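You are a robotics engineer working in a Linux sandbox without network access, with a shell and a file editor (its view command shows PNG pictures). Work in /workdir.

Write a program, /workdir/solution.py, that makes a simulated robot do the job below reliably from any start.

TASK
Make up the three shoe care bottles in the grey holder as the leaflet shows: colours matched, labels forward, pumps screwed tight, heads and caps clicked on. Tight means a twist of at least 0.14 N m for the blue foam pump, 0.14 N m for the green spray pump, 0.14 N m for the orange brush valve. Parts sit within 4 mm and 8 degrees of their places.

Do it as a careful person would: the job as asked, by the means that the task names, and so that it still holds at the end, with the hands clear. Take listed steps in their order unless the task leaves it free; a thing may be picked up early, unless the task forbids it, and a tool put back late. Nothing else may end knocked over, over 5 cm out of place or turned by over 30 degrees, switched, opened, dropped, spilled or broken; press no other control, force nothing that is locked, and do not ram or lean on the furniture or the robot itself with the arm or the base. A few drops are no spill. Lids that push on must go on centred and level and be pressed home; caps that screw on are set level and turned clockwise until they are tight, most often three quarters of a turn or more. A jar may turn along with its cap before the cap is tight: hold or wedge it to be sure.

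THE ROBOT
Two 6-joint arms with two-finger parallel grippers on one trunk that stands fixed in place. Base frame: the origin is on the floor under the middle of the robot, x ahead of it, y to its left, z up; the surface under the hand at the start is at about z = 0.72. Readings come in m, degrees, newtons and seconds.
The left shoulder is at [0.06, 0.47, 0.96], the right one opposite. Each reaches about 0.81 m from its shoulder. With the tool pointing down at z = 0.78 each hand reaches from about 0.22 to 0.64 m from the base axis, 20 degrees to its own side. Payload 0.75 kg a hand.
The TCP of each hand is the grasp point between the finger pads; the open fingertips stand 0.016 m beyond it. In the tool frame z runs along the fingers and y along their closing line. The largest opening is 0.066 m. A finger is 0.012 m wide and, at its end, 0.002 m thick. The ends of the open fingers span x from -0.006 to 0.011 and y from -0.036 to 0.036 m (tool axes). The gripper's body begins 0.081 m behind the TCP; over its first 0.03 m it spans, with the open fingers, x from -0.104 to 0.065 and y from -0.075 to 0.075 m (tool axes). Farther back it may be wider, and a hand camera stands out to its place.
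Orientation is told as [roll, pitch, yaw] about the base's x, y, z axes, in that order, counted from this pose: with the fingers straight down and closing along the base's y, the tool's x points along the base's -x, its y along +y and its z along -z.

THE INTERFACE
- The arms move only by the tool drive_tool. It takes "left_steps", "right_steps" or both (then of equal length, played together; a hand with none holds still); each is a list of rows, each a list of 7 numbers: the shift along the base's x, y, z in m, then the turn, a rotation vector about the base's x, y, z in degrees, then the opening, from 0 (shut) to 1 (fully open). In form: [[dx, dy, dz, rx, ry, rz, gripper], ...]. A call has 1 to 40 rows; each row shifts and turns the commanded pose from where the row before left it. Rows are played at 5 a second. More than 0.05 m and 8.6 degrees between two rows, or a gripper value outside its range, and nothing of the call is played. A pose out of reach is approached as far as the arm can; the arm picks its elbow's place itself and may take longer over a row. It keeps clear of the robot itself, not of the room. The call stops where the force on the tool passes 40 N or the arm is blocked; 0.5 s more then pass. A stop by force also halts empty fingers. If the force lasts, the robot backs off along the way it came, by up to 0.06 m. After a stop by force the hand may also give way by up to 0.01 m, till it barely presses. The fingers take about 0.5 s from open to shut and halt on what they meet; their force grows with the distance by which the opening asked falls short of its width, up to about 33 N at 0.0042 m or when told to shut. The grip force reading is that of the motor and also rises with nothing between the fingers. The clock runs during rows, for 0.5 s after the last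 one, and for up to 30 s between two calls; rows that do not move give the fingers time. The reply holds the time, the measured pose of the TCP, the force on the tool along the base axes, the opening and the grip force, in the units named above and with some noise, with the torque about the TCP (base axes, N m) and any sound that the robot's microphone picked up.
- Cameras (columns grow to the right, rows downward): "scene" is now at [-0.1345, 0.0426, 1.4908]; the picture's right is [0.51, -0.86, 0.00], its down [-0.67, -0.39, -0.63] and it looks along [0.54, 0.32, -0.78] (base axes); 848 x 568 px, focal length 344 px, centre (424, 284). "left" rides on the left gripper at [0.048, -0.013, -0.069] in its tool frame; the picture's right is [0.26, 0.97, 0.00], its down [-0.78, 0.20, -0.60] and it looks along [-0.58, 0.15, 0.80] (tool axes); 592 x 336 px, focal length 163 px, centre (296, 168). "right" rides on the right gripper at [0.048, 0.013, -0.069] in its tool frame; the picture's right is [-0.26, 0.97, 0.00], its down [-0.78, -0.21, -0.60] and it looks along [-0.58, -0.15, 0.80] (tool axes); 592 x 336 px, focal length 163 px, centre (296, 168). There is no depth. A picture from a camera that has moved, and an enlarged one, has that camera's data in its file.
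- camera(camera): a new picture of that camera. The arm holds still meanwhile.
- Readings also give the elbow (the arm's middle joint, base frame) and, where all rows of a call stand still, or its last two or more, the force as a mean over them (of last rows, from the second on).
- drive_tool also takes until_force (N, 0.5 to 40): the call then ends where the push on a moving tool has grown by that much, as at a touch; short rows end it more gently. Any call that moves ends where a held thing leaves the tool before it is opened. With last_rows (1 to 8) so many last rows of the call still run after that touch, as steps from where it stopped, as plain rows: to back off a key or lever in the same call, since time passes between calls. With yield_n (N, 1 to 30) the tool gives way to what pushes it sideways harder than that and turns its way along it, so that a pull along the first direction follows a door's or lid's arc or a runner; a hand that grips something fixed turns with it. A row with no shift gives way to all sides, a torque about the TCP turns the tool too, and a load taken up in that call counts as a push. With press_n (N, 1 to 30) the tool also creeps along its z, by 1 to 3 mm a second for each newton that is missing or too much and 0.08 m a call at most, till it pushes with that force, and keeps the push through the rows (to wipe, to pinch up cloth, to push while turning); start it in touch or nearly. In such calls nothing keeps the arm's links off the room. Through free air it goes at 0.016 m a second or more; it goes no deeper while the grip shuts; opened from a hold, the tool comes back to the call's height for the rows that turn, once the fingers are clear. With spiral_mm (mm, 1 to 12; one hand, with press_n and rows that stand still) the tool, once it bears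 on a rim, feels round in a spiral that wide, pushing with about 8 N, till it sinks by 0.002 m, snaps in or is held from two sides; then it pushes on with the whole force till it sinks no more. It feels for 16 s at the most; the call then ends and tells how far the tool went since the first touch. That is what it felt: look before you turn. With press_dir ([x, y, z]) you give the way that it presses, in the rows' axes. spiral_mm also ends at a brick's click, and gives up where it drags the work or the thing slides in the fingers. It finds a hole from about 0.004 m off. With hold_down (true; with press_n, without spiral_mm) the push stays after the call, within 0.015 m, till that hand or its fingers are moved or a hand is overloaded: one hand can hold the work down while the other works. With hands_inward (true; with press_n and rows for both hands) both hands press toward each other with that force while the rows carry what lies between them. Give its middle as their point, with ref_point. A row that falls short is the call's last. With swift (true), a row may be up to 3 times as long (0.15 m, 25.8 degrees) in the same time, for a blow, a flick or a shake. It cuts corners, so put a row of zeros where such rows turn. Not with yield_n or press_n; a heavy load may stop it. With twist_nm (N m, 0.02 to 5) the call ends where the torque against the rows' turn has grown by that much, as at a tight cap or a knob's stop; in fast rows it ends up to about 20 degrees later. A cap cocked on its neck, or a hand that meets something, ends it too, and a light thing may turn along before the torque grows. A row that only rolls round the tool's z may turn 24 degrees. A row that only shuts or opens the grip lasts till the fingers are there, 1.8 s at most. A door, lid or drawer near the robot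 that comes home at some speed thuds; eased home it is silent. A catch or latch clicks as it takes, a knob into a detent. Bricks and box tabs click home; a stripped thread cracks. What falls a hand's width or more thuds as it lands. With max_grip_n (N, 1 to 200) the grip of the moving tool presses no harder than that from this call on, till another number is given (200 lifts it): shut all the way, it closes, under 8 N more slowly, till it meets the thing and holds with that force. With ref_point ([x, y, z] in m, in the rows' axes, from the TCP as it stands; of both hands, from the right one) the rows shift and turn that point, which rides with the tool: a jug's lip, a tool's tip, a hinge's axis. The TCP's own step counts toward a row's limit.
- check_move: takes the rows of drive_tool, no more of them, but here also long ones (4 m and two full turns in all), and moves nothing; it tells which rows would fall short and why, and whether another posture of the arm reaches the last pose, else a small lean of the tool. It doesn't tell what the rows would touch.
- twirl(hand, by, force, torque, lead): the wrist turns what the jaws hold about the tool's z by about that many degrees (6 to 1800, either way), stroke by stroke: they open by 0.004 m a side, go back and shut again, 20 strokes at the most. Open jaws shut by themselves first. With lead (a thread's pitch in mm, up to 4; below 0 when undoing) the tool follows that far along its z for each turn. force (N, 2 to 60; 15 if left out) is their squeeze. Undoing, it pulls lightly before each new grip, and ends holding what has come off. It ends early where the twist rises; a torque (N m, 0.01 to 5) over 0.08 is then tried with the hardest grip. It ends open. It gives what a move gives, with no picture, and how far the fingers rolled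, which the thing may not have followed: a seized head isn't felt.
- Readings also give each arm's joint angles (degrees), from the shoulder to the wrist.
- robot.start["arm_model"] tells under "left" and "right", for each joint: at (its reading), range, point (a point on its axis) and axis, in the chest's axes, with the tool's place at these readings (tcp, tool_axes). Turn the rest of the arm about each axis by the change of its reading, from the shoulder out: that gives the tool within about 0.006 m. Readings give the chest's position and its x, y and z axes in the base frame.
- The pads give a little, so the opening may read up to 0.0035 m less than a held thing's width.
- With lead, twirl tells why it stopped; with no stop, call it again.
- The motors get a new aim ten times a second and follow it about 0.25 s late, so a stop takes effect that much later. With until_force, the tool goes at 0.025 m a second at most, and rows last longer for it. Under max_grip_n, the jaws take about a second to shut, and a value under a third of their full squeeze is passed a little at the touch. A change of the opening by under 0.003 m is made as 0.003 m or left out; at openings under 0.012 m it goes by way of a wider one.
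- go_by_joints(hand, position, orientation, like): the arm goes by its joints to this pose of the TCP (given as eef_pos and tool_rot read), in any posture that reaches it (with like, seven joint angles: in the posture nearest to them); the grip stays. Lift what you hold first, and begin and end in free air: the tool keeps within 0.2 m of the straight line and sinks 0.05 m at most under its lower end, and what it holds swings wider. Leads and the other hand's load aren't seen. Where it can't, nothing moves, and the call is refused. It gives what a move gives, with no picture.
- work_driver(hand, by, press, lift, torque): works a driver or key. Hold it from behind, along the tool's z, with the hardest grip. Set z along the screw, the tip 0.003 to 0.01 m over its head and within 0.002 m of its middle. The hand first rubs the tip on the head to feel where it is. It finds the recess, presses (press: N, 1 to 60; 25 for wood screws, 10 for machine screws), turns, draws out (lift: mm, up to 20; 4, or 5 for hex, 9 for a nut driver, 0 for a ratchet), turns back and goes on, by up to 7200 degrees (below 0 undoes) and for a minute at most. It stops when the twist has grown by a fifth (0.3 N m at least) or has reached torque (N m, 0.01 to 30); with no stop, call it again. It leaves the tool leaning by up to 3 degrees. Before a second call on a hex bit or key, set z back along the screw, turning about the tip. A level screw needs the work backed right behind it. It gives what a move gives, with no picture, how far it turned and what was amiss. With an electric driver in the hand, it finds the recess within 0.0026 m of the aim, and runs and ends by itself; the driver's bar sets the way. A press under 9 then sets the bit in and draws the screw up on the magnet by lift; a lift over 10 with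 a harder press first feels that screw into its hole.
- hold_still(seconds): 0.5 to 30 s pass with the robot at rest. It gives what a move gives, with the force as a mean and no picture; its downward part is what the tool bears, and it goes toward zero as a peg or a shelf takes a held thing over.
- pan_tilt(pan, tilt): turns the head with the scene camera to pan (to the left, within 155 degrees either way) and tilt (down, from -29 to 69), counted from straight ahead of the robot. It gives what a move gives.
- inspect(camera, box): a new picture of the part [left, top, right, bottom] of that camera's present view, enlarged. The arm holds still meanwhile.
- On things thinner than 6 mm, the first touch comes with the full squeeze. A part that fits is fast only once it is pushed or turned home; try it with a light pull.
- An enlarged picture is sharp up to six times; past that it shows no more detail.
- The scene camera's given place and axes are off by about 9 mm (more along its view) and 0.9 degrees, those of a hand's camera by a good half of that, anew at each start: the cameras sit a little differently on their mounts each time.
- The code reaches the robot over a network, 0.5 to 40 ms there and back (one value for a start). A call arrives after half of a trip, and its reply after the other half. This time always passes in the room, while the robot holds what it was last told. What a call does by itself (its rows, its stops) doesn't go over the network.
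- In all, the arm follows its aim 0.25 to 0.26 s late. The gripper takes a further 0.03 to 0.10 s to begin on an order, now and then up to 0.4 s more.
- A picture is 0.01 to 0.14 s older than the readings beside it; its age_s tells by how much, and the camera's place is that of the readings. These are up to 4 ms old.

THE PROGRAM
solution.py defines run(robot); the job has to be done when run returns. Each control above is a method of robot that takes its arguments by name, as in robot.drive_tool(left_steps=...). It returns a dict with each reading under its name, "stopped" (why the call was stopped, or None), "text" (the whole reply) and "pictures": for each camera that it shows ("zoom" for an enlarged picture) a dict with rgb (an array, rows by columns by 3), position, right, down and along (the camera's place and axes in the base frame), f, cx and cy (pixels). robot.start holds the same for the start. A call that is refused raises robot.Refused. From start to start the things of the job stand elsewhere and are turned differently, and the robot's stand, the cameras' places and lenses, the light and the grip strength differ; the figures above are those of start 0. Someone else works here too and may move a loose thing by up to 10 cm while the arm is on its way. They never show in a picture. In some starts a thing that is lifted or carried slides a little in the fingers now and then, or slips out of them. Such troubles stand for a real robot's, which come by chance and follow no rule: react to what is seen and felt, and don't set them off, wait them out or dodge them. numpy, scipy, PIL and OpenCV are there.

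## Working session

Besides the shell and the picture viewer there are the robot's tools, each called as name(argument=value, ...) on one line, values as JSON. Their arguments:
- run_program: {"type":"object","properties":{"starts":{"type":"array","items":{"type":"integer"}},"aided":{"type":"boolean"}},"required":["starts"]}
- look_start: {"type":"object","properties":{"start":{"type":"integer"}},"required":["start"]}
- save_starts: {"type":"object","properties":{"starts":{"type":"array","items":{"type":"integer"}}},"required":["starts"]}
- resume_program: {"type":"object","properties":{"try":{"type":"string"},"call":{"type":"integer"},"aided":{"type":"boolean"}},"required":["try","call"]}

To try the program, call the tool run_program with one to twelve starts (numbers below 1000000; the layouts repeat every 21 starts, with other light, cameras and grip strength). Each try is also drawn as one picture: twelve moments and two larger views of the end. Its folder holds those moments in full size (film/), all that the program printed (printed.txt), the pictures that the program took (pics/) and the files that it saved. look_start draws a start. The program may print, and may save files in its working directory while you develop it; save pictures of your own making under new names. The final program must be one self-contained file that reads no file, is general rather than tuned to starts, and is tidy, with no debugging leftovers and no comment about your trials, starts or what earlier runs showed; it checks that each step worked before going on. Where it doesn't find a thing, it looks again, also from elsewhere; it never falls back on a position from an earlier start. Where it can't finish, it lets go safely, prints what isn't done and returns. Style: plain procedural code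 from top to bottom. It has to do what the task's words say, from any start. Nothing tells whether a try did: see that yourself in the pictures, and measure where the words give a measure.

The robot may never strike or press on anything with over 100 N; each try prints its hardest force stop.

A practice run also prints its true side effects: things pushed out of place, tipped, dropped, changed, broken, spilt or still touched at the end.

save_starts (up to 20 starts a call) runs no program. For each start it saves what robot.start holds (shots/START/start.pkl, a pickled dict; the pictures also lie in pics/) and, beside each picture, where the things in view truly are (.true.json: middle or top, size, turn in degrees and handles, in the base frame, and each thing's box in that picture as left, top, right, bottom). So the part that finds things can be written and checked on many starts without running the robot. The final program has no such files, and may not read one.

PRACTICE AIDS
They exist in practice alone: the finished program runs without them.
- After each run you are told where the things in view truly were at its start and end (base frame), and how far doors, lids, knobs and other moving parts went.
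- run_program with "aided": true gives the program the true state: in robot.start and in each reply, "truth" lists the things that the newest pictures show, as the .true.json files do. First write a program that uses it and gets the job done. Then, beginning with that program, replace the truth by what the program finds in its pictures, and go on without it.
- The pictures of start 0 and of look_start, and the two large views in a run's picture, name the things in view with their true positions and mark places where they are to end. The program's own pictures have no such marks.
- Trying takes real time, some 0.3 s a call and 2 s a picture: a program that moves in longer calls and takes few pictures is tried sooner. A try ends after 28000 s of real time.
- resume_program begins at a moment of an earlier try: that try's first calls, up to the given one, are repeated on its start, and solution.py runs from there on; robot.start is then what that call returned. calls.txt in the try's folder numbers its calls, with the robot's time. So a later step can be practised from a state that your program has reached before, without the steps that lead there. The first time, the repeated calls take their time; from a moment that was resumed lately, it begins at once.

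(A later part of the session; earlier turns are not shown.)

```bash
cd /workdir && cat src/e_look.py
```

```text
# ---------------------------------------------------------------- looking

def hand_body(arm, margin=1.5):
    return thing("hand", pose=arm.tool, solids=hand_shape(arm.side, arm.width, margin))


def finger_body(tool, width):
    return thing("fingers", pose=tool, solids=finger_shape(width, 1.5))


def limb_bodies(arm):
    """The upper arm and the forearm, as things that may hide others."""
    chain = links(arm, arm.q + arm.state[ZEROS])
    return [thing("limb", pose=frame(chain.places[k], swing(UP, chain.places[k + 1] - chain.places[k])),
                  solids=[block((-55, -55, -50), (55, 55, 320))]) for k in (1, 2)]


def placed(cell):
    """Everything whose place is known."""
    return [body for body in [cell.holder, cell.rack, *cell.parts] if body.pose is not None]


def lens_now(cell, arm):
    """A hand's camera, or the scene camera, as it stands, with what of the robot may be in its way."""
    screens = [finger_body(each.tool, each.width) if each is arm else hand_body(each) for each in cell.arms]
    screens += [limb for each in cell.arms if each is not arm for limb in limb_bodies(each)]
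    pose = arm.tool @ true_mount(arm) if arm else cell.lens.pose
    return Record(**{**vars(arm.lens if arm else cell.lens), "pose": pose, "screens": screens})


def take_view(cell, arm=None, points=None):
    """A picture from a hand's camera or the scene camera, enlarged round the points if any are given."""
    name = arm.name if arm else "scene"
    if points is None:
        picture = cell.robot.camera(camera=name)["pictures"][name]
    else:
        lens = lens_now(cell, arm)
        pixels = np.clip(project(lens, points)[0], 0, lens.size)
        half = np.clip((np.ptp(pixels, axis=0) / lens.size).max(), 1 / 6, 0.98) * lens.size / 2
        centre = np.clip((pixels.max(0) + pixels.min(0)) / 2, half, lens.size - half)
        picture = cell.robot.inspect(camera=name, box=[int(v) for v in np.r_[centre - half, centre + half]])["pictures"]["zoom"]
    return view_from(cell, arm, picture)


def view_from(cell, arm, picture):
    view = make_view(picture)
    if arm:
        arm.q = joints_for(arm, view.pose @ inverse(arm.mount))
        place_hand(arm)
    lens = lens_now(cell, arm)
    view.arm, view.pose, view.screens = arm, lens.pose, lens.screens
    return view


def camera_rates(arm):
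    """How the hand's camera moves with each figure of the calibration."""
    poses = [true_tool(arm, arm.q, state) @ true_mount(arm, state) for state in arm.state + 1e-5 * np.eye(31, 30)]
    return np.array([twist_between(poses[-1], pose) for pose in poses[:-1]]).T / 1e-5


def forget_local(arm):
    """The calibration's local rest holds only near the posture in which it was measured."""
    keep = np.ones(30)
    keep[LOCAL] = np.exp(-np.abs(arm.q - arm.looked_from).max() / (25 * DEG) - 0.03)
    arm.spread = arm.spread * np.outer(keep, keep) + np.diag((1 - keep ** 2) * CALIBRATION_SIGMA ** 2)
    arm.looked_from = arm.q


def learn(arm, rates, camera):
    """Takes a fitted camera pose into the arm's calibration."""
    gain = arm.spread @ rates.T @ np.linalg.inv(camera.spread)
    arm.state = arm.state + gain @ camera.twist
    arm.spread = arm.spread - gain @ (camera.spread - camera.remains) @ gain.T


def hull_points(body):
    return np.vstack([piece.points for piece in body.solids])


def core(body):
    """The middle of a part's coloured body."""
    return carry(body.pose, body.solids[0].middle)


def standing(body):
    return abs(body.pose[2, 2]) > 0.99


def flat_on_table(body):
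    """Whether a thing stands or lies square on the table."""
    square = standing(body) or abs(body.pose[2, 2]) < 0.02
    return square and abs(carry(body.pose, hull_points(body))[:, 2].min() - TABLE_Z) < 0.8 * MM


def at_rest(part, pose):
    """The pose in which a part settles when it is let go on the table in this one."""
    axis = pose[:3, 2]
    level = swing(axis, axis * (UP if abs(axis[2]) > 0.7 and part.kind != "pump" else (1, 1, 0)))
    pose = motion(np.r_[0, 0, 0, turn_vector(level)], carry(pose, part.solids[0].middle)) @ pose
    return shifted(pose, (TABLE_Z - carry(pose, hull_points(part))[:, 2].min()) * UP)


def slack(cell, body, scale=1.0):
    """How far a thing may be from where it is thought to be. A round one is taken not to spin."""
    holders = [arm for arm in cell.arms if body is arm.load]
    if holders:
        tight = min(scale, 2.5)
        spread = likely((0.7 * scale, 0.4 * tight, 0.7 * scale), (0.5 * tight, scale, 0.5 * tight), holders[0].tool[:3, :3])
    elif body is cell.holder:
        spread = likely(0, 0)
    elif body is cell.rack:
        spread = likely((0.3, 0.3, 0), (0, 0, 0.15))
    elif body.fitted:
        spread = likely((0.4, 0.4, 0.15), (0.15, 0.15, 0.6))
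    elif flat_on_table(body):
        spread = likely((scale, scale, 0.03), (0.02, 0.02, 2 * scale))
    else:
        spread = likely(0.5 * scale, (0.5 if standing(body) else 1.2) * scale)
    spin = np.r_[0, 0, 0, body.pose[:3, 2]] * (body.kind in KINDS[1:])
    keep = np.eye(6) - np.outer(spin, spin)
    return keep @ spread @ keep + likely(0, 0)


def merit_of(result):
    return 2 * result.agreed[0] - result.expected[0]


def refit(cell, body, views):
    """Tries poses ever farther round a thing's present one, and keeps the one that fits the views best."""
    start, others, tries = body.pose, placed(cell), []
    for scale in (0, 3, 8, 20) if any(body is arm.load for arm in cell.arms) else (0, 3, 8):
        if tries and max(share for _, share, _ in tries) > 0.75:
            break
        body.pose = start
        moved = mover([body], core(body), slack(cell, body, max(scale, 1)))
        if scale:
            moved.twist = search(views, [body], others, moved.spread, moved.pivot, 0.4 * scale)
            body.pose, moved.twist = motion(moved.twist, moved.pivot) @ start, np.zeros(6)
        result = fit(views, [body], others, [moved], (3, 2, 1.2, 1.0) if scale else ())
        tries.append((merit_of(result) - 2 * scale, result.share[0], body.pose))
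    log("  refit", body.name, *[f"{m:.0f} {s:.2f} {tw(twist_between(start, p))}" for m, s, p in tries])  #DBG
    _, share, pose = max(tries, key=lambda each: each[0])
    body.pose = pose if share > 0.5 else start
    return share if share > 0.5 else tries[0][1]


def refine(cell, views, focus=(), scale=2.0):
    """Fits the cameras and the known things to views of one moment. Things in focus may be further off.

    Each thing is left with the number of edge samples that should show, and the share of them that do.
    Returns whether the views as a whole fit.
    """
    for body in placed(cell):
        body.expected, body.share = 0, 0
    bodies = [b for b in placed(cell) if any(in_picture(v, project(v, carry(b.pose, hull_points(b)))[0]).any() for v in views)]
    loads = [arm.load for arm in cell.arms]
    before = {member: member.pose for member in views + placed(cell) + [s for v in views for s in v.screens]}
    head = mover([v for v in views if not v.arm], cell.lens.pose[:3, 3], cell.lens_spread + likely(0.15, 0.008))
    hands, reach = {}, 2.5 * scale if focus else 2.5
    for number, arm in enumerate(cell.arms):
        own = [v for v in views if v.arm is arm]
        if own or arm.load in bodies:
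            forget_local(arm)
            rates = camera_rates(arm)
            riders = [v.screens[number] for v in views] + [b for b in bodies if b is arm.load]
            hand = hands[arm] = mover(own + riders, (arm.tool @ true_mount(arm))[:3, 3], rates @ arm.spread @ rates.T + likely(0.05, 0.02))
            hand.rates = rates
            if own and np.sqrt(np.trace(hand.spread[:3, :3]) + 0.06 * np.trace(hand.spread[3:, 3:])) > 5 * MM:
                hand.twist = -search(own[:1], [b for b in bodies if b not in loads], [], hand.spread, hand.pivot, 6.0)
                reach = max(reach, 9)
    stacks = [[part for part in cell.parts if part.fitted and part.colour == colour] for colour in COLOURS]
    groups = [[b] for b in bodies if not b.fitted] + [stack for stack in stacks if stack]
    movers = [mover(group, core(group[0]), slack(cell, group[0], scale if group[0] in focus else 1.0)) for group in groups]
    reaches = [r for r in (9, 6, 4) if r < 1.3 * reach] + [2.5, 1.5, 1.0]
    result = fit(views, bodies, cell.bench, movers + [head, *hands.values()], reaches)
    note_fit(cell, views, bodies, result, hands, head, movers)  #DBG
    good = result.share > 0.5
    if result.agreed[good].sum() < max(40, 0.35 * result.expected.sum()):
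        for member, pose in before.items():
            member.pose = pose
        return False
    cell.lens.pose, cell.lens_spread = motion(head.twist, head.pivot) @ cell.lens.pose, head.remains
    for body, expected, share in zip(bodies, result.expected, result.share):
        body.expected, body.share = expected, share
        if share < 0.5 and body not in loads and not body.fitted:
            body.pose = before[body]
        free = body.colour and not body.fitted and (len(views) > 1 or body not in loads)
        if free and expected > 30 and share < (0.7 if body in focus else 0.45):
            body.share = refit(cell, body, views)
    for arm, hand in hands.items():
        learn(arm, hand.rates, hand)
        if arm.load is not None:
            arm.in_hand = inverse(true_tool(arm, arm.q)) @ arm.load.pose
        place_hand(arm)
    return True


def calibrate_mount(arm, view):
    """Finds from the fingertips in a view where the camera sits on its hand."""
    fingers = thing("fingers", pose=frame(), solids=finger_shape(arm.width))
    lens = Record(**{**vars(view), "pose": arm.mount, "screens": []})
    camera = mover([lens], arm.mount[:3, 3], np.diag(CALIBRATION_SIGMA[MOUNT] ** 2))
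    camera.twist = -search([lens], [fingers], [], camera.spread, camera.pivot, 4.0)
    if fit([lens], [fingers], [], [camera], (4, 3, 2, 1.5, 1.0, 0.7)).share[0] < 0.65:
        return False
    camera.remains = camera.remains + likely(0.3, 0)
    learn(arm, np.eye(30)[MOUNT], camera)
    return True


# ---------------------------------------------------------------- finding things

def unexplained(view, colour, pale, bodies):
    """Pixels, a few millimetres apart, in patches of the colour that no known thing accounts for."""
    strength = view.maps[TONES.index(colour)]
    mask = ((strength > 0.11) & (strength < 0.36) if pale else strength > 0.27).astype(np.uint8)
    scale = view.f * MM / np.linalg.norm(on_level(view, view.centre, TABLE_Z) - view.pose[:3, 3])
    known = np.zeros_like(mask)
    for body in bodies:
        for piece in body.solids + body.marks:
            pixels, depth = project(view, carry(body.pose, piece.points))
            if piece.tone == colour and depth.min() > 0.01:
                cv2.fillConvexPoly(known, cv2.convexHull(np.clip(pixels, -5000, 5000).round().astype(np.int32)), 1)
    disc = cv2.getStructuringElement(cv2.MORPH_ELLIPSE, (int(np.clip(5 * scale, 3, 25)) | 1,) * 2)
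    mask = cv2.morphologyEx(mask & ~cv2.dilate(known, disc), cv2.MORPH_OPEN, disc)
    step = int(np.clip(2.2 * scale, 1, 12))
    rows, columns = np.nonzero(cv2.dilate(mask, disc)[::step, ::step])
    return np.c_[columns, rows] * float(step), max(1.3, 1.8 * scale)


def resting_axes(kind, fallen):
    """The ways in which a thing of this kind may stand or lie."""
    def lying(headings, tilts):
        return [about(2, h * DEG) @ about(1, t * DEG) for h in headings for t in tilts]
    if kind == "holder":
        return list(about(2, np.array([-3, 0, 3]) * DEG))
    if kind == "pump":
        return lying(range(0, 360, 12), (90, 60, 115)) + [np.eye(3)]
    upright = list(about(2, np.arange(0, 90, 9) * DEG)) if kind == "bottle" else [np.eye(3)]
    return upright + (lying(range(0, 360, 15), (90,)) + lying([0], (180,) * (kind != "bottle")) if fallen else [])


def guesses(view, body, pixels, blur, fallen=False, perches=()):
    """The best few poses that put the body's middle on one of the pixels, resting on the table or on one of the perches."""
    centre, found = body.solids[0].middle, []
    for axes, perch in itertools.product(resting_axes(body.kind, fallen), [None, *perches]):
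        height = ((centre - hull_points(body)) @ axes[2]).max()
        spots = on_level(view, pixels, TABLE_Z + height + (hull_points(perch)[:, 2].max() if perch else 0))
        spots = spots[(spots[:, 0] > 0.15) & (spots[:, 0] < 0.78) & (np.abs(spots[:, 1]) < 0.75)]
        if perch:
            spots = spots[clearance(spots[:, None] - height * UP, [perch]) < 2 * MM]
        patches = np.unique(np.floor(spots[:, :2] / 0.09), axis=0, return_inverse=True)[1].ravel()
        for patch in np.unique(patches):
            near = spots[patches == patch]
            body.pose = frame(near.mean(0) - axes @ centre, axes)
            scores = motion_scores(view, visible_edges(view, [body], []), frame(near - near.mean(0)), blur)
            found.append((scores.max(), near[scores.argmax()], axes))
    best = []
    for _, spot, axes in sorted(found, key=lambda guess: -guess[0]):
        alike = [a for s, a in best if np.linalg.norm(s - spot) < 0.015]
        if len(best) < 5 and len(alike) < 3 and all(a[:, 2] @ axes[:, 2] < 0.9 for a in alike):
            best.append((spot, axes))
    body.pose = None
    return [frame(spot - axes @ centre, axes) for spot, axes in best]


def find(cell, part, views, fallen=False, hunches=()):
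    """Looks for a part in the views, at some poses and on the table, and gives it the pose that fits them all best."""
    part.pose = None
    others, best, best_merit = placed(cell), None, 15
    for part.pose in hunches:
        result = fit(views, [part], others, [mover([part], core(part), slack(cell, part, 3))], (4, 2.5, 1.5, 1.0))
        if result.share[0] > 0.6 and merit_of(result) > best_merit:
            best, best_merit, share = part.pose, merit_of(result), result.share[0]
    for view in views:
        pixels, blur = unexplained(view, part.colour, part.kind == "cap", others)
        for guess in guesses(view, part, pixels, blur, fallen, [cell.holder, cell.rack] * cell.upset):
            part.pose = guess
            for on_table in [True] * bool(flat_on_table(part)) + [False] * (part.kind == "pump" or fallen):
                part.pose = guess
                free = likely((4, 4, 15), 12, swing(UP, unit(core(part) - view.pose[:3, 3])))
                own = fit([view], [part], others, [mover([part], core(part), slack(cell, part, 5) if on_table else free)], (6, 4, 3, 2, 1.2))
                if own.share[0] > 0.5:
                    result = fit(views, [part], others, [mover([part], core(part), slack(cell, part, 4))], (9, 6, 4, 2.5, 1.5, 1.0))
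                    merit = merit_of(result) * (1 if on_table else 0.85) * (1 if part.kind == "pump" or guess[2, 2] > 0.9 else 0.85)
                    note_guess(cell, part, own, result, views.index(view))  #DBG
                    if merit > best_merit:
                        best, best_merit, share = part.pose, merit, result.share[0]
        if best is not None and share > 0.7 and best_merit > 75:
            break
    part.pose = best
    return best is not None


def find_holder(cell, view):
    """Finds the holder, and the rack beside it."""
    holder, rack, scores = cell.holder, cell.rack, []
    for holder.pose in guesses(view, holder, np.mgrid[:view.size[0]:2.5, :view.size[1]:2.5].reshape(2, -1).T, 2.0):
        result = fit([view], [holder], [], [mover([holder], core(holder), likely(6, (1, 1, 3)))], (8, 6, 4, 3))
        scores.append((result.share[0], holder.pose))
    share, pose = max(scores, key=lambda score: score[0], default=(0, None))
    holder.pose = None
    if share > 0.4:
        holder.pose = frame(on_level(view, project(view, pose[:3, 3])[0], TABLE_Z), about(2, heading(pose[:3, 0])))
        rack.pose = holder.pose @ frame((-0.073, -0.225, 0))
        rack.pose = motion(search([view], [rack], [], likely((12, 12, 0), (0, 0, 2)), core(rack), 7.0), core(rack)) @ rack.pose
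    return holder.pose is not None


def calibrate_scene(cell, views):
    """Fits the scene camera to the holder and the rack, which stand flat on the table."""
    head = mover(views, cell.lens.pose[:3, 3], likely(12, 1.0))
    flat = [mover([body], core(body), likely((8, 8, 0), (0, 0, 2))) for body in (cell.holder, cell.rack)]
    result = fit(views, [cell.holder, cell.rack], [], flat + [head], (8, 6, 4, 3, 2, 1.5, 1.0))
    cell.lens.pose, cell.lens_spread = views[0].pose, likely(2.0, 0.2)
    return result.share[0] > 0.5


def label_evidence(bottle, view, bodies):
    """For each face of a bottle, how many points of a label's white bands are in sight, and how many are white."""
    grid = np.array([(-21.3, y, z) for y in np.linspace(-12, 12, 5) for z in (14, 20, 26, 32, 67, 71, 74)]) * MM
    counts = np.zeros((4, 2))
    for face in range(4):
        pose = bottle.pose @ frame(axes=about(2, face * np.pi / 2))
        points = carry(pose, grid)
        sights = view.pose[:3, 3] - points
        slant = unit(sights) @ -pose[:3, 0]
        width = slant * 42 * MM * view.f / np.linalg.norm(sights, axis=1)
        seen = clear_sight(view, points, bodies) & (slant > 0.2) & (width > 10)
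        strength = read_map(view.maps[TONES.index(bottle.colour)], project(view, points[seen])[0])
        white = read_map(view.maps[TONES.index("white")], project(view, points[seen])[0])
        counts[face] = seen.sum(), np.sum((strength < 0.16) & (white > 0.55))
    return counts


def end_faces(part):
    """Rings of points on the foot and on the top of a head or a cap, and the way that each of the two faces.

    Were the end open, its first ring would lie in the hollow and the others on the rim.
    """
    body = part.solids[0]
    shares = (0.17, 0.5, 0.6, 0.7) if part.kind == "head" else (0.68, 0.86, 0.92, 0.98)
    rings = np.array([[ring(z, share * body.points[:, 0].max(), 24) for share in shares] for z in (0, 2 * body.middle[2])])
    return carry(part.pose, rings), np.outer((-1, 1), part.pose[:3, 2])


def end_evidence(part, view, bodies):
    """Above 0 if the view shows the foot of a head or a cap open or its top closed, below 0 if the reverse."""
    evidence = 0.0
    for sign, rings, normal in zip((1, -1), *end_faces(part)):
        sight = view.pose[:3, 3] - rings[0].mean(0)
        slant, pixels = unit(sight) @ normal, project(view, rings)[0]
        note_end(part, view, rings[0].mean(0)[None], normal, sign, slant, bodies)  #DBG
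        if slant > 0.42 and slant * view.f * MM > 0.7 * np.linalg.norm(sight) and clear_sight(view, rings.reshape(-1, 3), bodies).all():
            brightness = read_map(view.brightness, pixels)
            contrast = np.percentile(brightness[0] / (brightness[1:].max(0) + 1), 25)
            bristles = len(part.solids) > 1 and np.mean(read_map(view.maps[TONES.index(part.colour)], pixels[1:]) < 0.15) > 0.12
            evidence += sign * (-1 if bristles else np.clip((0.58 - contrast) / 0.12, -1, 1))
    return evidence
```

```bash
cd /workdir && cat src/g_move.py src/i_job.py; cat debug.py
```

```text
# ---------------------------------------------------------------- getting about and surveying

def travel(cell, arm, goal, opening=None, alone=True):
    """Takes an arm to joint angles by a clear path; alone, it first sends the other arm out of its way."""
    if alone and np.abs(other_arm(cell, arm).q - rest_joints(other_arm(cell, arm))).max() > 6 * DEG:
        retire(cell, other_arm(cell, arm))
    opening = arm.opening if opening is None else opening
    for _ in range(3):
        miss = twist_between(links(arm, arm.q).tool, links(arm, goal).tool)
        if np.linalg.norm(miss[:3]) < 12 * MM and np.linalg.norm(miss[3:]) < 4 * DEG and opening == arm.opening:
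            return
        path = plan_path(cell, arm, goal, arm.width if arm.load is not None else opening)
        if path is None:
            raise Trouble("no clear path")
        arm.opening = opening
        stopped = follow(cell, arm, path)
        if stopped and stopped != FELL_SHORT:
            raise Trouble(stopped)
    raise Trouble(FELL_SHORT)


def retire(cell, arm):
    travel(cell, arm, rest_joints(arm), alone=False)


def bench_views(cell):
    """Enlarged views from the head of all the places where parts may be."""
    return [take_view(cell, None, carry(cell.holder.pose, corners((x, y, 0.035), (0.11, 0.16, 0.035))))
            for x in (-0.14, 0.06) for y in (0.26, -0.02, -0.3)]


def viewpoint(cell, points, normals):
    """The arm and joint angles, well above everything, from which a hand's camera sees most of the points."""
    options, bodies = [], obstacles(cell)
    for arm in cell.arms:
        draw, count = cell.random.uniform, 3000
        places = points[cell.random.integers(len(points), size=count)] * (1, 1, 0) + draw((-0.2, -0.2, 0.87), (0.15, 0.2, 0.95), (count, 3))
        tools = tool_pose(places, draw(-np.pi, np.pi, count), draw(0, 50 * DEG, count), draw(-np.pi, np.pi, count))
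        q = joints_to_reach(arm, tools)
        cameras = tools @ true_mount(arm)
        local = carry(inverse(cameras), points)
        sights = cameras[:, None, :3, 3] - points
        framed = np.all(np.abs(local[..., :2]) * arm.lens.f < 0.42 * arm.lens.size * local[..., 2:], axis=-1)
        worth = framed * np.clip(np.sum(sights * normals, -1) / np.sum(sights ** 2, -1) - 1, 0, 1.5)
        toll = 0.03 * np.abs(q - arm.q).max(1) + 0.1 * (np.abs(arm.q - rest_joints(arm)).max() < 6 * DEG)
        order = np.argsort(-worth.sum(1) * (1 - toll) * (posture_room(arm, q) > 6 * DEG))[:60]
        order = order[(posture_room(arm, q[order]) > 6 * DEG) & (hand_clearance(arm, tools[order], FULL_OPENING, bodies, 0.825) > 0.9 * FAR)]
        for k in order[:20]:
            lens = Record(**{**vars(arm.lens), "pose": cameras[k], "screens": [finger_body(tools[k], FULL_OPENING)]})
            options.append((worth[k] @ clear_sight(lens, points, bodies) * (1 - toll[k]), arm, q[k]))
    if not options:
        raise Trouble("no place to look from")
    return max(options, key=lambda option: option[0])[1:]


def look_from_above(cell, points, normals):
    """Views of the points from a hand, brought to a good place for it."""
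    arm, goal = viewpoint(cell, points, normals)
    travel(cell, arm, goal, FULL_OPENING)
    views = [take_view(cell, arm)]
    seen = clear_sight(views[0], points, obstacles(cell))
    if seen.any():
        views.append(take_view(cell, arm, np.vstack([corners(point, 0.03) for point in points[seen]])))
    return views if refine(cell, views) else []


def calibrate_arm(cell, arm):
    """Measures where the hand and its camera truly are, from views of the bench."""
    y = arm.side * np.clip(arm.side * cell.holder.pose[1, 3] + 0.12, 0.1, 0.4)
    poses = [tool_pose((0.33, y, 0.97), -0.3 * arm.side, 0.1), tool_pose((0.38, y - 0.06 * arm.side, 0.93), -0.9 * arm.side, 0.4),
             tool_pose((0.3, y, 0.93), 0.3 * arm.side, 0.2), tool_pose((0.36, y + 0.08 * arm.side, 0.95), -0.6 * arm.side, 0.3)]
    mounted, fitted = False, 0
    for pose in poses:
        travel(cell, arm, joints_to_reach(arm, pose), FULL_OPENING)
        view = take_view(cell, arm)
        if not mounted:
            mounted = calibrate_mount(arm, view)
            view.pose = arm.tool @ true_mount(arm)
        fitted += mounted and refine(cell, [view])
        if fitted == 2:
            return
    raise Trouble(f"the {arm.name} hand's camera could not be calibrated")


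def search_for(cell, parts, views):
    """Looks for the parts in the views, then with the hands wherever the table has not been seen."""
    table = carry(cell.holder.pose, np.mgrid[-0.21:0.14:0.02, -0.44:0.28:0.02, 0.012:1].reshape(3, -1).T)
    table = table[clearance(table[:, None], [cell.holder, cell.rack] + cell.bench, floor=0) > 5 * MM]
    unseen = table
    for attempt in range(12):
        for part in parts:
            if part.pose is None:
                seats = [seat_of(cell, part, above * MM) for above in (0, 4, 8)] if part.handled else []
                find(cell, part, views, part.handled or cell.upset or attempt > 5, seats)
        if all(part.pose is not None for part in parts):
            return
        for view in views:
            unseen = unseen[~clear_sight(view, unseen, obstacles(cell)) | (np.linalg.norm(unseen - view.pose[:3, 3], axis=1) > (0.35 if view.arm else 2))]
        unseen = unseen if len(unseen) > 2 else table
        views = look_from_above(cell, unseen, UP)
    raise Trouble("not found: " + ", ".join(part.name for part in parts if part.pose is None))


def read_labels(cell, views):
    """Turns each bottle's pose so that its -x face is the labelled one, looking round them as needed."""
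    counts = {bottle: np.zeros((4, 2)) for bottle in cell.parts if bottle.kind == "bottle" and not bottle.oriented}
    for _ in range(8):
        points, normals = [], []
        for bottle in list(counts):
            counts[bottle] += sum(label_evidence(bottle, view, obstacles(cell, bottle)) for view in views)
            seen, white = counts[bottle].T
            labelled, bare = (white >= 6) & (white > 0.6 * seen), (seen >= 10) & (white < 0.15 * seen)
            log("label", bottle.name, counts[bottle].astype(int).tolist())  #DBG
            if labelled.sum() == 1 or bare.sum() == 3:
                face = labelled.argmax() if labelled.sum() == 1 else bare.argmin()
                bottle.pose, bottle.oriented = bottle.pose @ frame(axes=about(2, face * np.pi / 2)), True
                del counts[bottle]
                continue
            for face in bottle.pose @ frame(axes=about(2, np.flatnonzero(~bare | bare.all()) * np.pi / 2)):
                points += list(carry(face, np.array([(-22, -8, 25), (-22, 8, 25), (-22, 0, 70)]) * MM))
                normals += [-face[:3, 0]] * 3
        if not counts:
            return
        views = look_from_above(cell, np.array(points), np.array(normals))
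    raise Trouble("the labels could not be made out")


def read_ends(cell, part, views):
    """Turns the pose of a head or a cap so that its foot is the open end, looking at the ends as needed."""
    evidence = sum(end_evidence(part, view, obstacles(cell, part)) for view in views)
    for _ in range(3):
        if abs(evidence) < 0.9:
            rings, normals = end_faces(part)
            views = look_from_above(cell, rings.mean((1, 2)), normals)
            evidence += sum(end_evidence(part, view, obstacles(cell, part)) for view in views if part.share > 0.5)
    log("ENDS", part.name, round(evidence, 2), part.pose[:3, 2])  #DBG
    if evidence < -0.5:
        turned = motion(np.r_[0, 0, 0, np.pi * part.pose[:3, 0]], core(part)) @ part.pose
        part.pose = at_rest(part, turned) if flat_on_table(part) else turned
    part.oriented = abs(evidence) >= 0.9


def survey(cell):
    """Finds the holder and the parts, and calibrates the cameras and arms against them."""
    for arm in cell.arms:
        goal = rest_joints(arm)
        follow(cell, arm, arm.q + np.outer(eased(int(np.abs(goal - arm.q).max() / (3.5 * DEG)) + 3), goal - arm.q))
    for pan in (6, 18, -8):
        cell.robot.pan_tilt(pan=pan, tilt=52)
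        picture = cell.robot.camera(camera="scene")["pictures"]["scene"]
        cell.lens = lens_of(picture)
        if find_holder(cell, view_from(cell, None, picture)):
            views = bench_views(cell)
            if calibrate_scene(cell, views):
                break
    else:
        raise Trouble("the holder was not found")
    cell.bench = bench(cell.holder) + [cell.deck]
    for part in sorted(cell.parts, key=lambda part: ("bottle", "cap", "pump", "head").index(part.kind)):
        find(cell, part, views)
    refine(cell, views)
    for arm in cell.arms[::-1]:
        calibrate_arm(cell, arm)
    cell.deck.pose = motion(np.mean([arm.state[BASE] for arm in cell.arms], axis=0), BASE_PIVOT)
    search_for(cell, cell.parts, views)
    read_labels(cell, views)


def make_cell(robot):
    robot = Spy(robot)  #DBG
    arms = [make_arm(robot.start, "left", 1), make_arm(robot.start, "right", -1)]
    parts = [thing(kind, colour) for kind in KINDS for colour in COLOURS]
    for arm in arms:
        arm.skin = hand_skin(arm.side)
    for part in parts:
        part.grips, part.skin = grips_of(part, arms[0]), skin(part.solids, 5 * MM)
        part.failed, part.troubles, part.proud = [], 0, 0.0
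        part.oriented = part.kind != "bottle"
        part.handled = part.seated = part.fastened = False
    deck = thing("deck", pose=frame(), solids=[block((-100, -620, 500), (172, 620, 826))])
    cell = Record(robot=robot, arms=arms, holder=thing("holder"), rack=thing("rack"), deck=deck, bench=[], parts=parts,
                  snapped=False, upset=False, random=np.random.default_rng(0))
    take_readings(cell, robot.start)
    return cell


# ---------------------------------------------------------------- the job

def set_aside(cell, arm):
    """Puts what a hand still holds down at a free spot."""
    plan = plan_set_down(cell, arm.load, arm, arm.in_hand, arm.width + 1.5 * MM)
    if not np.isfinite(plan.cost):
        raise Trouble(f"there is no place for the {arm.load.name}")
    put_down(cell, plan)


def retire_both(cell):
    """Takes both arms out of the way, the higher hand first unless the other is in its way."""
    first, second = sorted(cell.arms, key=lambda arm: -arm.tool[2, 3])
    if plan_path(cell, first, rest_joints(first), first.opening, persist=False) is None:
        first, second = second, first
    retire(cell, first)
    retire(cell, second)


def front_label_shows(cell, bottle, views):
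    """False if the views show the front of a bottle in the holder to be bare."""
    seen, white = sum(label_evidence(bottle, view, obstacles(cell, bottle)) for view in views)[0]
    log("front label", bottle.name, seen, white)  #DBG
    return seen < 8 or white > 0.3 * seen


def take_stock(cell):
    """Frees the hands and looks the bench over; finds anew whatever is not where it was."""
    for arm in cell.arms:
        if arm.load is not None:
            set_aside(cell, arm)
    retire_both(cell)
    for part in cell.parts:
        part.pose = seat_of(cell, part, part.proud) if part.fitted else part.pose
    views = bench_views(cell)
    if not refine(cell, views):
        raise Trouble("the bench could not be made out")
    for part in cell.parts:
        if part.pose is None or (part.expected > 20 and part.share < 0.3):
            print(f"Looking for the {part.name} again.")
            part.pose, part.fitted, part.oriented = None, False, False
        elif part.kind == "bottle" and part.fitted and not front_label_shows(cell, part, views):
            part.fitted = part.oriented = False
    search_for(cell, cell.parts, views)
    read_labels(cell, views)
    for part in cell.parts:
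        if part.kind in KINDS[2:] and not (part.oriented or part.fitted):
            read_ends(cell, part, views)
        if not part.fitted:
            judge(cell, part)
    compare(cell, "stock")  #DBG


def make_move(cell):
    """Fastens the part that rests on its seat, or else moves the next part."""
    resting = next((part for part in cell.parts if part.seated and not part.fitted), None)
    part, plan = (resting, None) if resting else next_move(cell)
    try:
        if resting:
            (screw_tight if part.kind == "pump" else press_again)(cell, part)
        elif plan:
            log("PLAN", part.name, plan.arm.name, "cost %.1f" % plan.cost, "final" if plan.final else "relay", "pinch" * (plan.lift is not None), "w", plan.width / MM, "lean", round(np.arccos(-(part.pose @ plan.hold)[2, 2]) / DEG), round(np.arccos(-plan.tool[2, 2]) / DEG), "t", cell.reply["time"])  #DBG
            take(cell, plan)
            (fit_part if plan.final else put_down)(cell, plan)
        else:
            look_closer(cell, part)
            raise Trouble("there is no way to take the " + part.name)
    except Trouble:
        part.troubles += 1
        part.oriented &= part.kind == "bottle"
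        raise


def work(cell):
    """Makes move after move, taking stock in between, till all is done or nothing helps."""
    setbacks = 0
    for _ in range(70):
        try:
            take_stock(cell)
            checkpoint(cell, "stock")  #DBG
            if all(part.fitted for part in cell.parts):
                return
            make_move(cell)
            setbacks = 0
        except Trouble as trouble:
            print(f"Setback: {trouble}.")
            log("TROUBLE", trouble)  #DBG
            setbacks += 1
            if setbacks > 7:
                return


def wind_up(cell):
    """Lowers what is still held till it stands, lets go, and takes the arms away."""
    for arm in cell.arms:
        if arm.load is not None:
            drop = carry(arm.load.pose, arm.load.skin)[:, 2].min() - TABLE_Z
            move_straight(cell, arm, shifted(arm.tool, -(drop + 2 * MM) * UP), free=False, until_force=12)
            let_go(cell, arm)
    retire_both(cell)


def run(robot):
    cell = make_cell(robot)
    for stage in ((survey, work), (wind_up,)):
        try:
            for step in stage:
                step(cell)
        except (Trouble, robot.Refused) as trouble:
            print(f"Stopped: {trouble}.")
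    undone = [part.name for part in cell.parts if not part.fitted]
    print("Not done: " + ", ".join(undone) + "." if undone else "All three bottles are made up.")
    log("END", undone, cell.reply["time"])  #DBG
import pickle, time as _time
np.set_printoptions(precision=2, suppress=True, linewidth=170, formatter={'float': lambda v: '%g' % round(v, 2)})
_LOG = []
def log(*a):
    if not _LOG: _LOG.append(open('log.txt', 'w', buffering=1))
    print(*a, file=_LOG[0])
def tw(t): return np.r_[t[:3] / MM, t[3:] / DEG].round(1)
KNOWN = ('time:', 'chest ', 'head pan') + tuple(a + '_' + b for a in ('left', 'right') for b in ('eef_pos', 'tool_rot', 'ft_force', 'wrist_torque', 'width', 'grasp_force', 'joint angles', 'elbow', 'mean force')) + ('left joints allow', 'right joints allow')
def trace(cell, arm, what, n, options):
    r = cell.reply
    extra = [l for l in r['text'].splitlines() if not l.startswith(KNOWN + ('stopped in', 'stops so far')) and l.strip()]
    log(f"  #{cell.robot.n} {r['time']:6.1f} {arm.name[0]} {n:2d}", (arm.tool[:3, 3] / MM).round(1), 'w%.1f' % (arm.width / MM), 'g', r[arm.name + '_grasp_force'], 'F', arm.force, 'T', arm.torque, options or '', r['stopped'] or '', *extra)
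class Spy:
    def __init__(self, robot, n=0): self.robot, self.n, self.start, self.Refused, self.moves = robot, n, robot.start, robot.Refused, []
    def __getattr__(self, name):
        def call(**k):
            r = getattr(self.robot, name)(**k); self.n += 1
            if name == 'drive_tool':
                with open('moves.pkl', 'ab') as f: pickle.dump((self.n, k, {a: b for a, b in r.items() if a not in ('truth', 'pictures')}), f)
            return r
        return call
import sys, types
_m = types.ModuleType('recmod'); _m.Record = Record; Record.__module__ = 'recmod'; sys.modules['recmod'] = _m
def checkpoint(cell, name=''):
    spy = cell.robot; cell.robot = None
    pickle.dump(cell, open(f'cp{spy.n}.pkl', 'wb')); cell.robot = spy; log('CHECKPOINT', spy.n, name)
def restore(robot, run, n):
    cell = pickle.load(open(f'/workdir/runs/{run}/cp{n}.pkl', 'rb')); cell.robot = Spy(robot, n); return cell
def overlay(view, bodies, others=[], k=1, reach=1.5):
    im = cv2.resize(view.rgb, None, fx=k, fy=k, interpolation=cv2.INTER_CUBIC)[..., ::-1].copy()
    e = edge_residuals(view, bodies, others, reach)
    for p, m, s in zip(e.pixels, e.miss, e.scale):
        col = (255, 0, 255) if np.isnan(m) else (0, 255, 255) if abs(m) < max(1.25, .8 * s) else (0, 0, 255)
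        x, y = np.round((p + .5) * k - .5).astype(int); im[max(y, 0):y + 2, max(x, 0):x + 2] = col
    return im
def grid(ims, cols, path='/workdir/v/a.png'):
    h = max(i.shape[0] for i in ims); w = max(i.shape[1] for i in ims); o = []
    for i in ims:
        c = np.zeros((h, w, 3), 'uint8'); c[:i.shape[0], :i.shape[1]] = i; o.append(c)
    while len(o) % cols: o.append(np.zeros_like(o[0]))
    cv2.imwrite(path, np.vstack([np.hstack(o[i:i + cols]) for i in range(0, len(o), cols)]))
def short(b): return (b.colour[0] if b.colour else '') + b.kind[0].upper() + ('o' if b.kind == 'holder' else '')
def note_fit(cell, views, shown, result, hands, head, movers):
    cell.fits = getattr(cell, 'fits', 0) + 1
    big = [f"{short(m.members[0])}{tw(m.twist)}" for m in movers if np.abs(tw(m.twist)).max() > 0.7]
    log(f"FIT {cell.fits}", *[f"{a.name[0]}{tw(h.twist)}" for a, h in hands.items()], 's%s' % tw(head.twist) if head.members else '', ' '.join(f"{short(b)}:{int(a)}/{int(n)}" for b, a, n in zip(shown, result.agreed, result.expected) if n > 0), *big)
    if getattr(cell, 'draw', True): grid([overlay(v, shown) for v in views], 2 if len(views) < 5 else 3, f'fit{cell.fits:03d}.jpg')
def note_guess(cell, part, own, result, k):
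    log('  guess', part.name, 'view', k, (core(part) / MM).round(0), part.pose[:3, 2], 'own %.2f' % own.share[0], 'all %d/%d' % (result.agreed[0], result.expected[0]))
def true_things(cell):
    truth = cell.robot.camera(camera='scene').get('truth') or []; out = {}
    for t in truth:
        n = t['name']; c = [k for k in COLOURS if k in n]
        kind = 'bottle' if 'bottle' in n else 'cap' if 'cap' in n else 'head' if ('head' in n or 'button' in n) else 'pump' if ('pump' in n or 'valve' in n) else None
        if c and kind and 'size' in t and not (kind == 'bottle' and t['size'][2] > 0.11): out[c[0] + ' ' + kind] = t
        if n == 'yellow tray': out['H'] = np.array([t['centre'][0] + .063, t['centre'][1] - .375, .72])
    return out
def compare(cell, tag='', only=None):
    if 'truth' not in cell.robot.start: return {}
    T = true_things(cell)
    if 'H' in T: cell.H = T['H']
    if not hasattr(cell, 'H'): return T
    out = []
    for p in only or cell.parts:
        t = T.get(p.name)
        if t and p.pose is not None:
            h = hull_points(p); mid = carry(inverse(cell.holder.pose) @ p.pose, (h.max(0) + h.min(0)) / 2)
            e = f"{short(p)}{((mid - (np.array(t['centre']) - cell.H)) / MM).round(1)}"
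            if p.kind == 'bottle': e += 'y%.0f' % (wrap(heading((inverse(cell.holder.pose) @ p.pose)[:3, 0]) - (t['yaw'] + 90) * DEG) / DEG)
            if only: e += f" true{((np.array(t['centre']) - cell.H) / MM).round(1)} yaw{t['yaw']} tilt{t['tilt']} mine tilt%.1f" % (np.arccos(p.pose[2, 2]) / DEG)
            out.append(e)
    log('TRUTH', tag, *out); return T
def snap(cell, name, arm=None, points=None):
    v = take_view(cell, arm, points); cv2.imwrite(name + '.jpg', v.rgb[..., ::-1]); return v
def note_end(part, view, points, normal, sign, slant, bodies):
    if slant < 0.15: return
    R = part.solids[0].points[:, 0].max(); g = np.linspace(-1.3, 1.3, 64) * R
    P = points[0] + g[:, None, None] * part.pose[:3, 0] + g[None, :, None] * part.pose[:3, 1]; px = project(view, P)[0].astype(np.float32)
    if not in_picture(view, px[32, 32]): return
    patch = cv2.remap(view.rgb, px[..., 0], px[..., 1], cv2.INTER_LINEAR)
    with open('ends.pkl', 'ab') as f: pickle.dump(dict(name=part.name, sign=sign, slant=slant, scale=view.f * MM / np.linalg.norm(view.pose[:3, 3] - points[0]), clear=clear_sight(view, points, bodies).mean(), patch=patch, cam=view.arm.name if view.arm else 'scene', axis=part.pose[:3, 2].copy(), share=getattr(part, 'share', 0)), f)
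```

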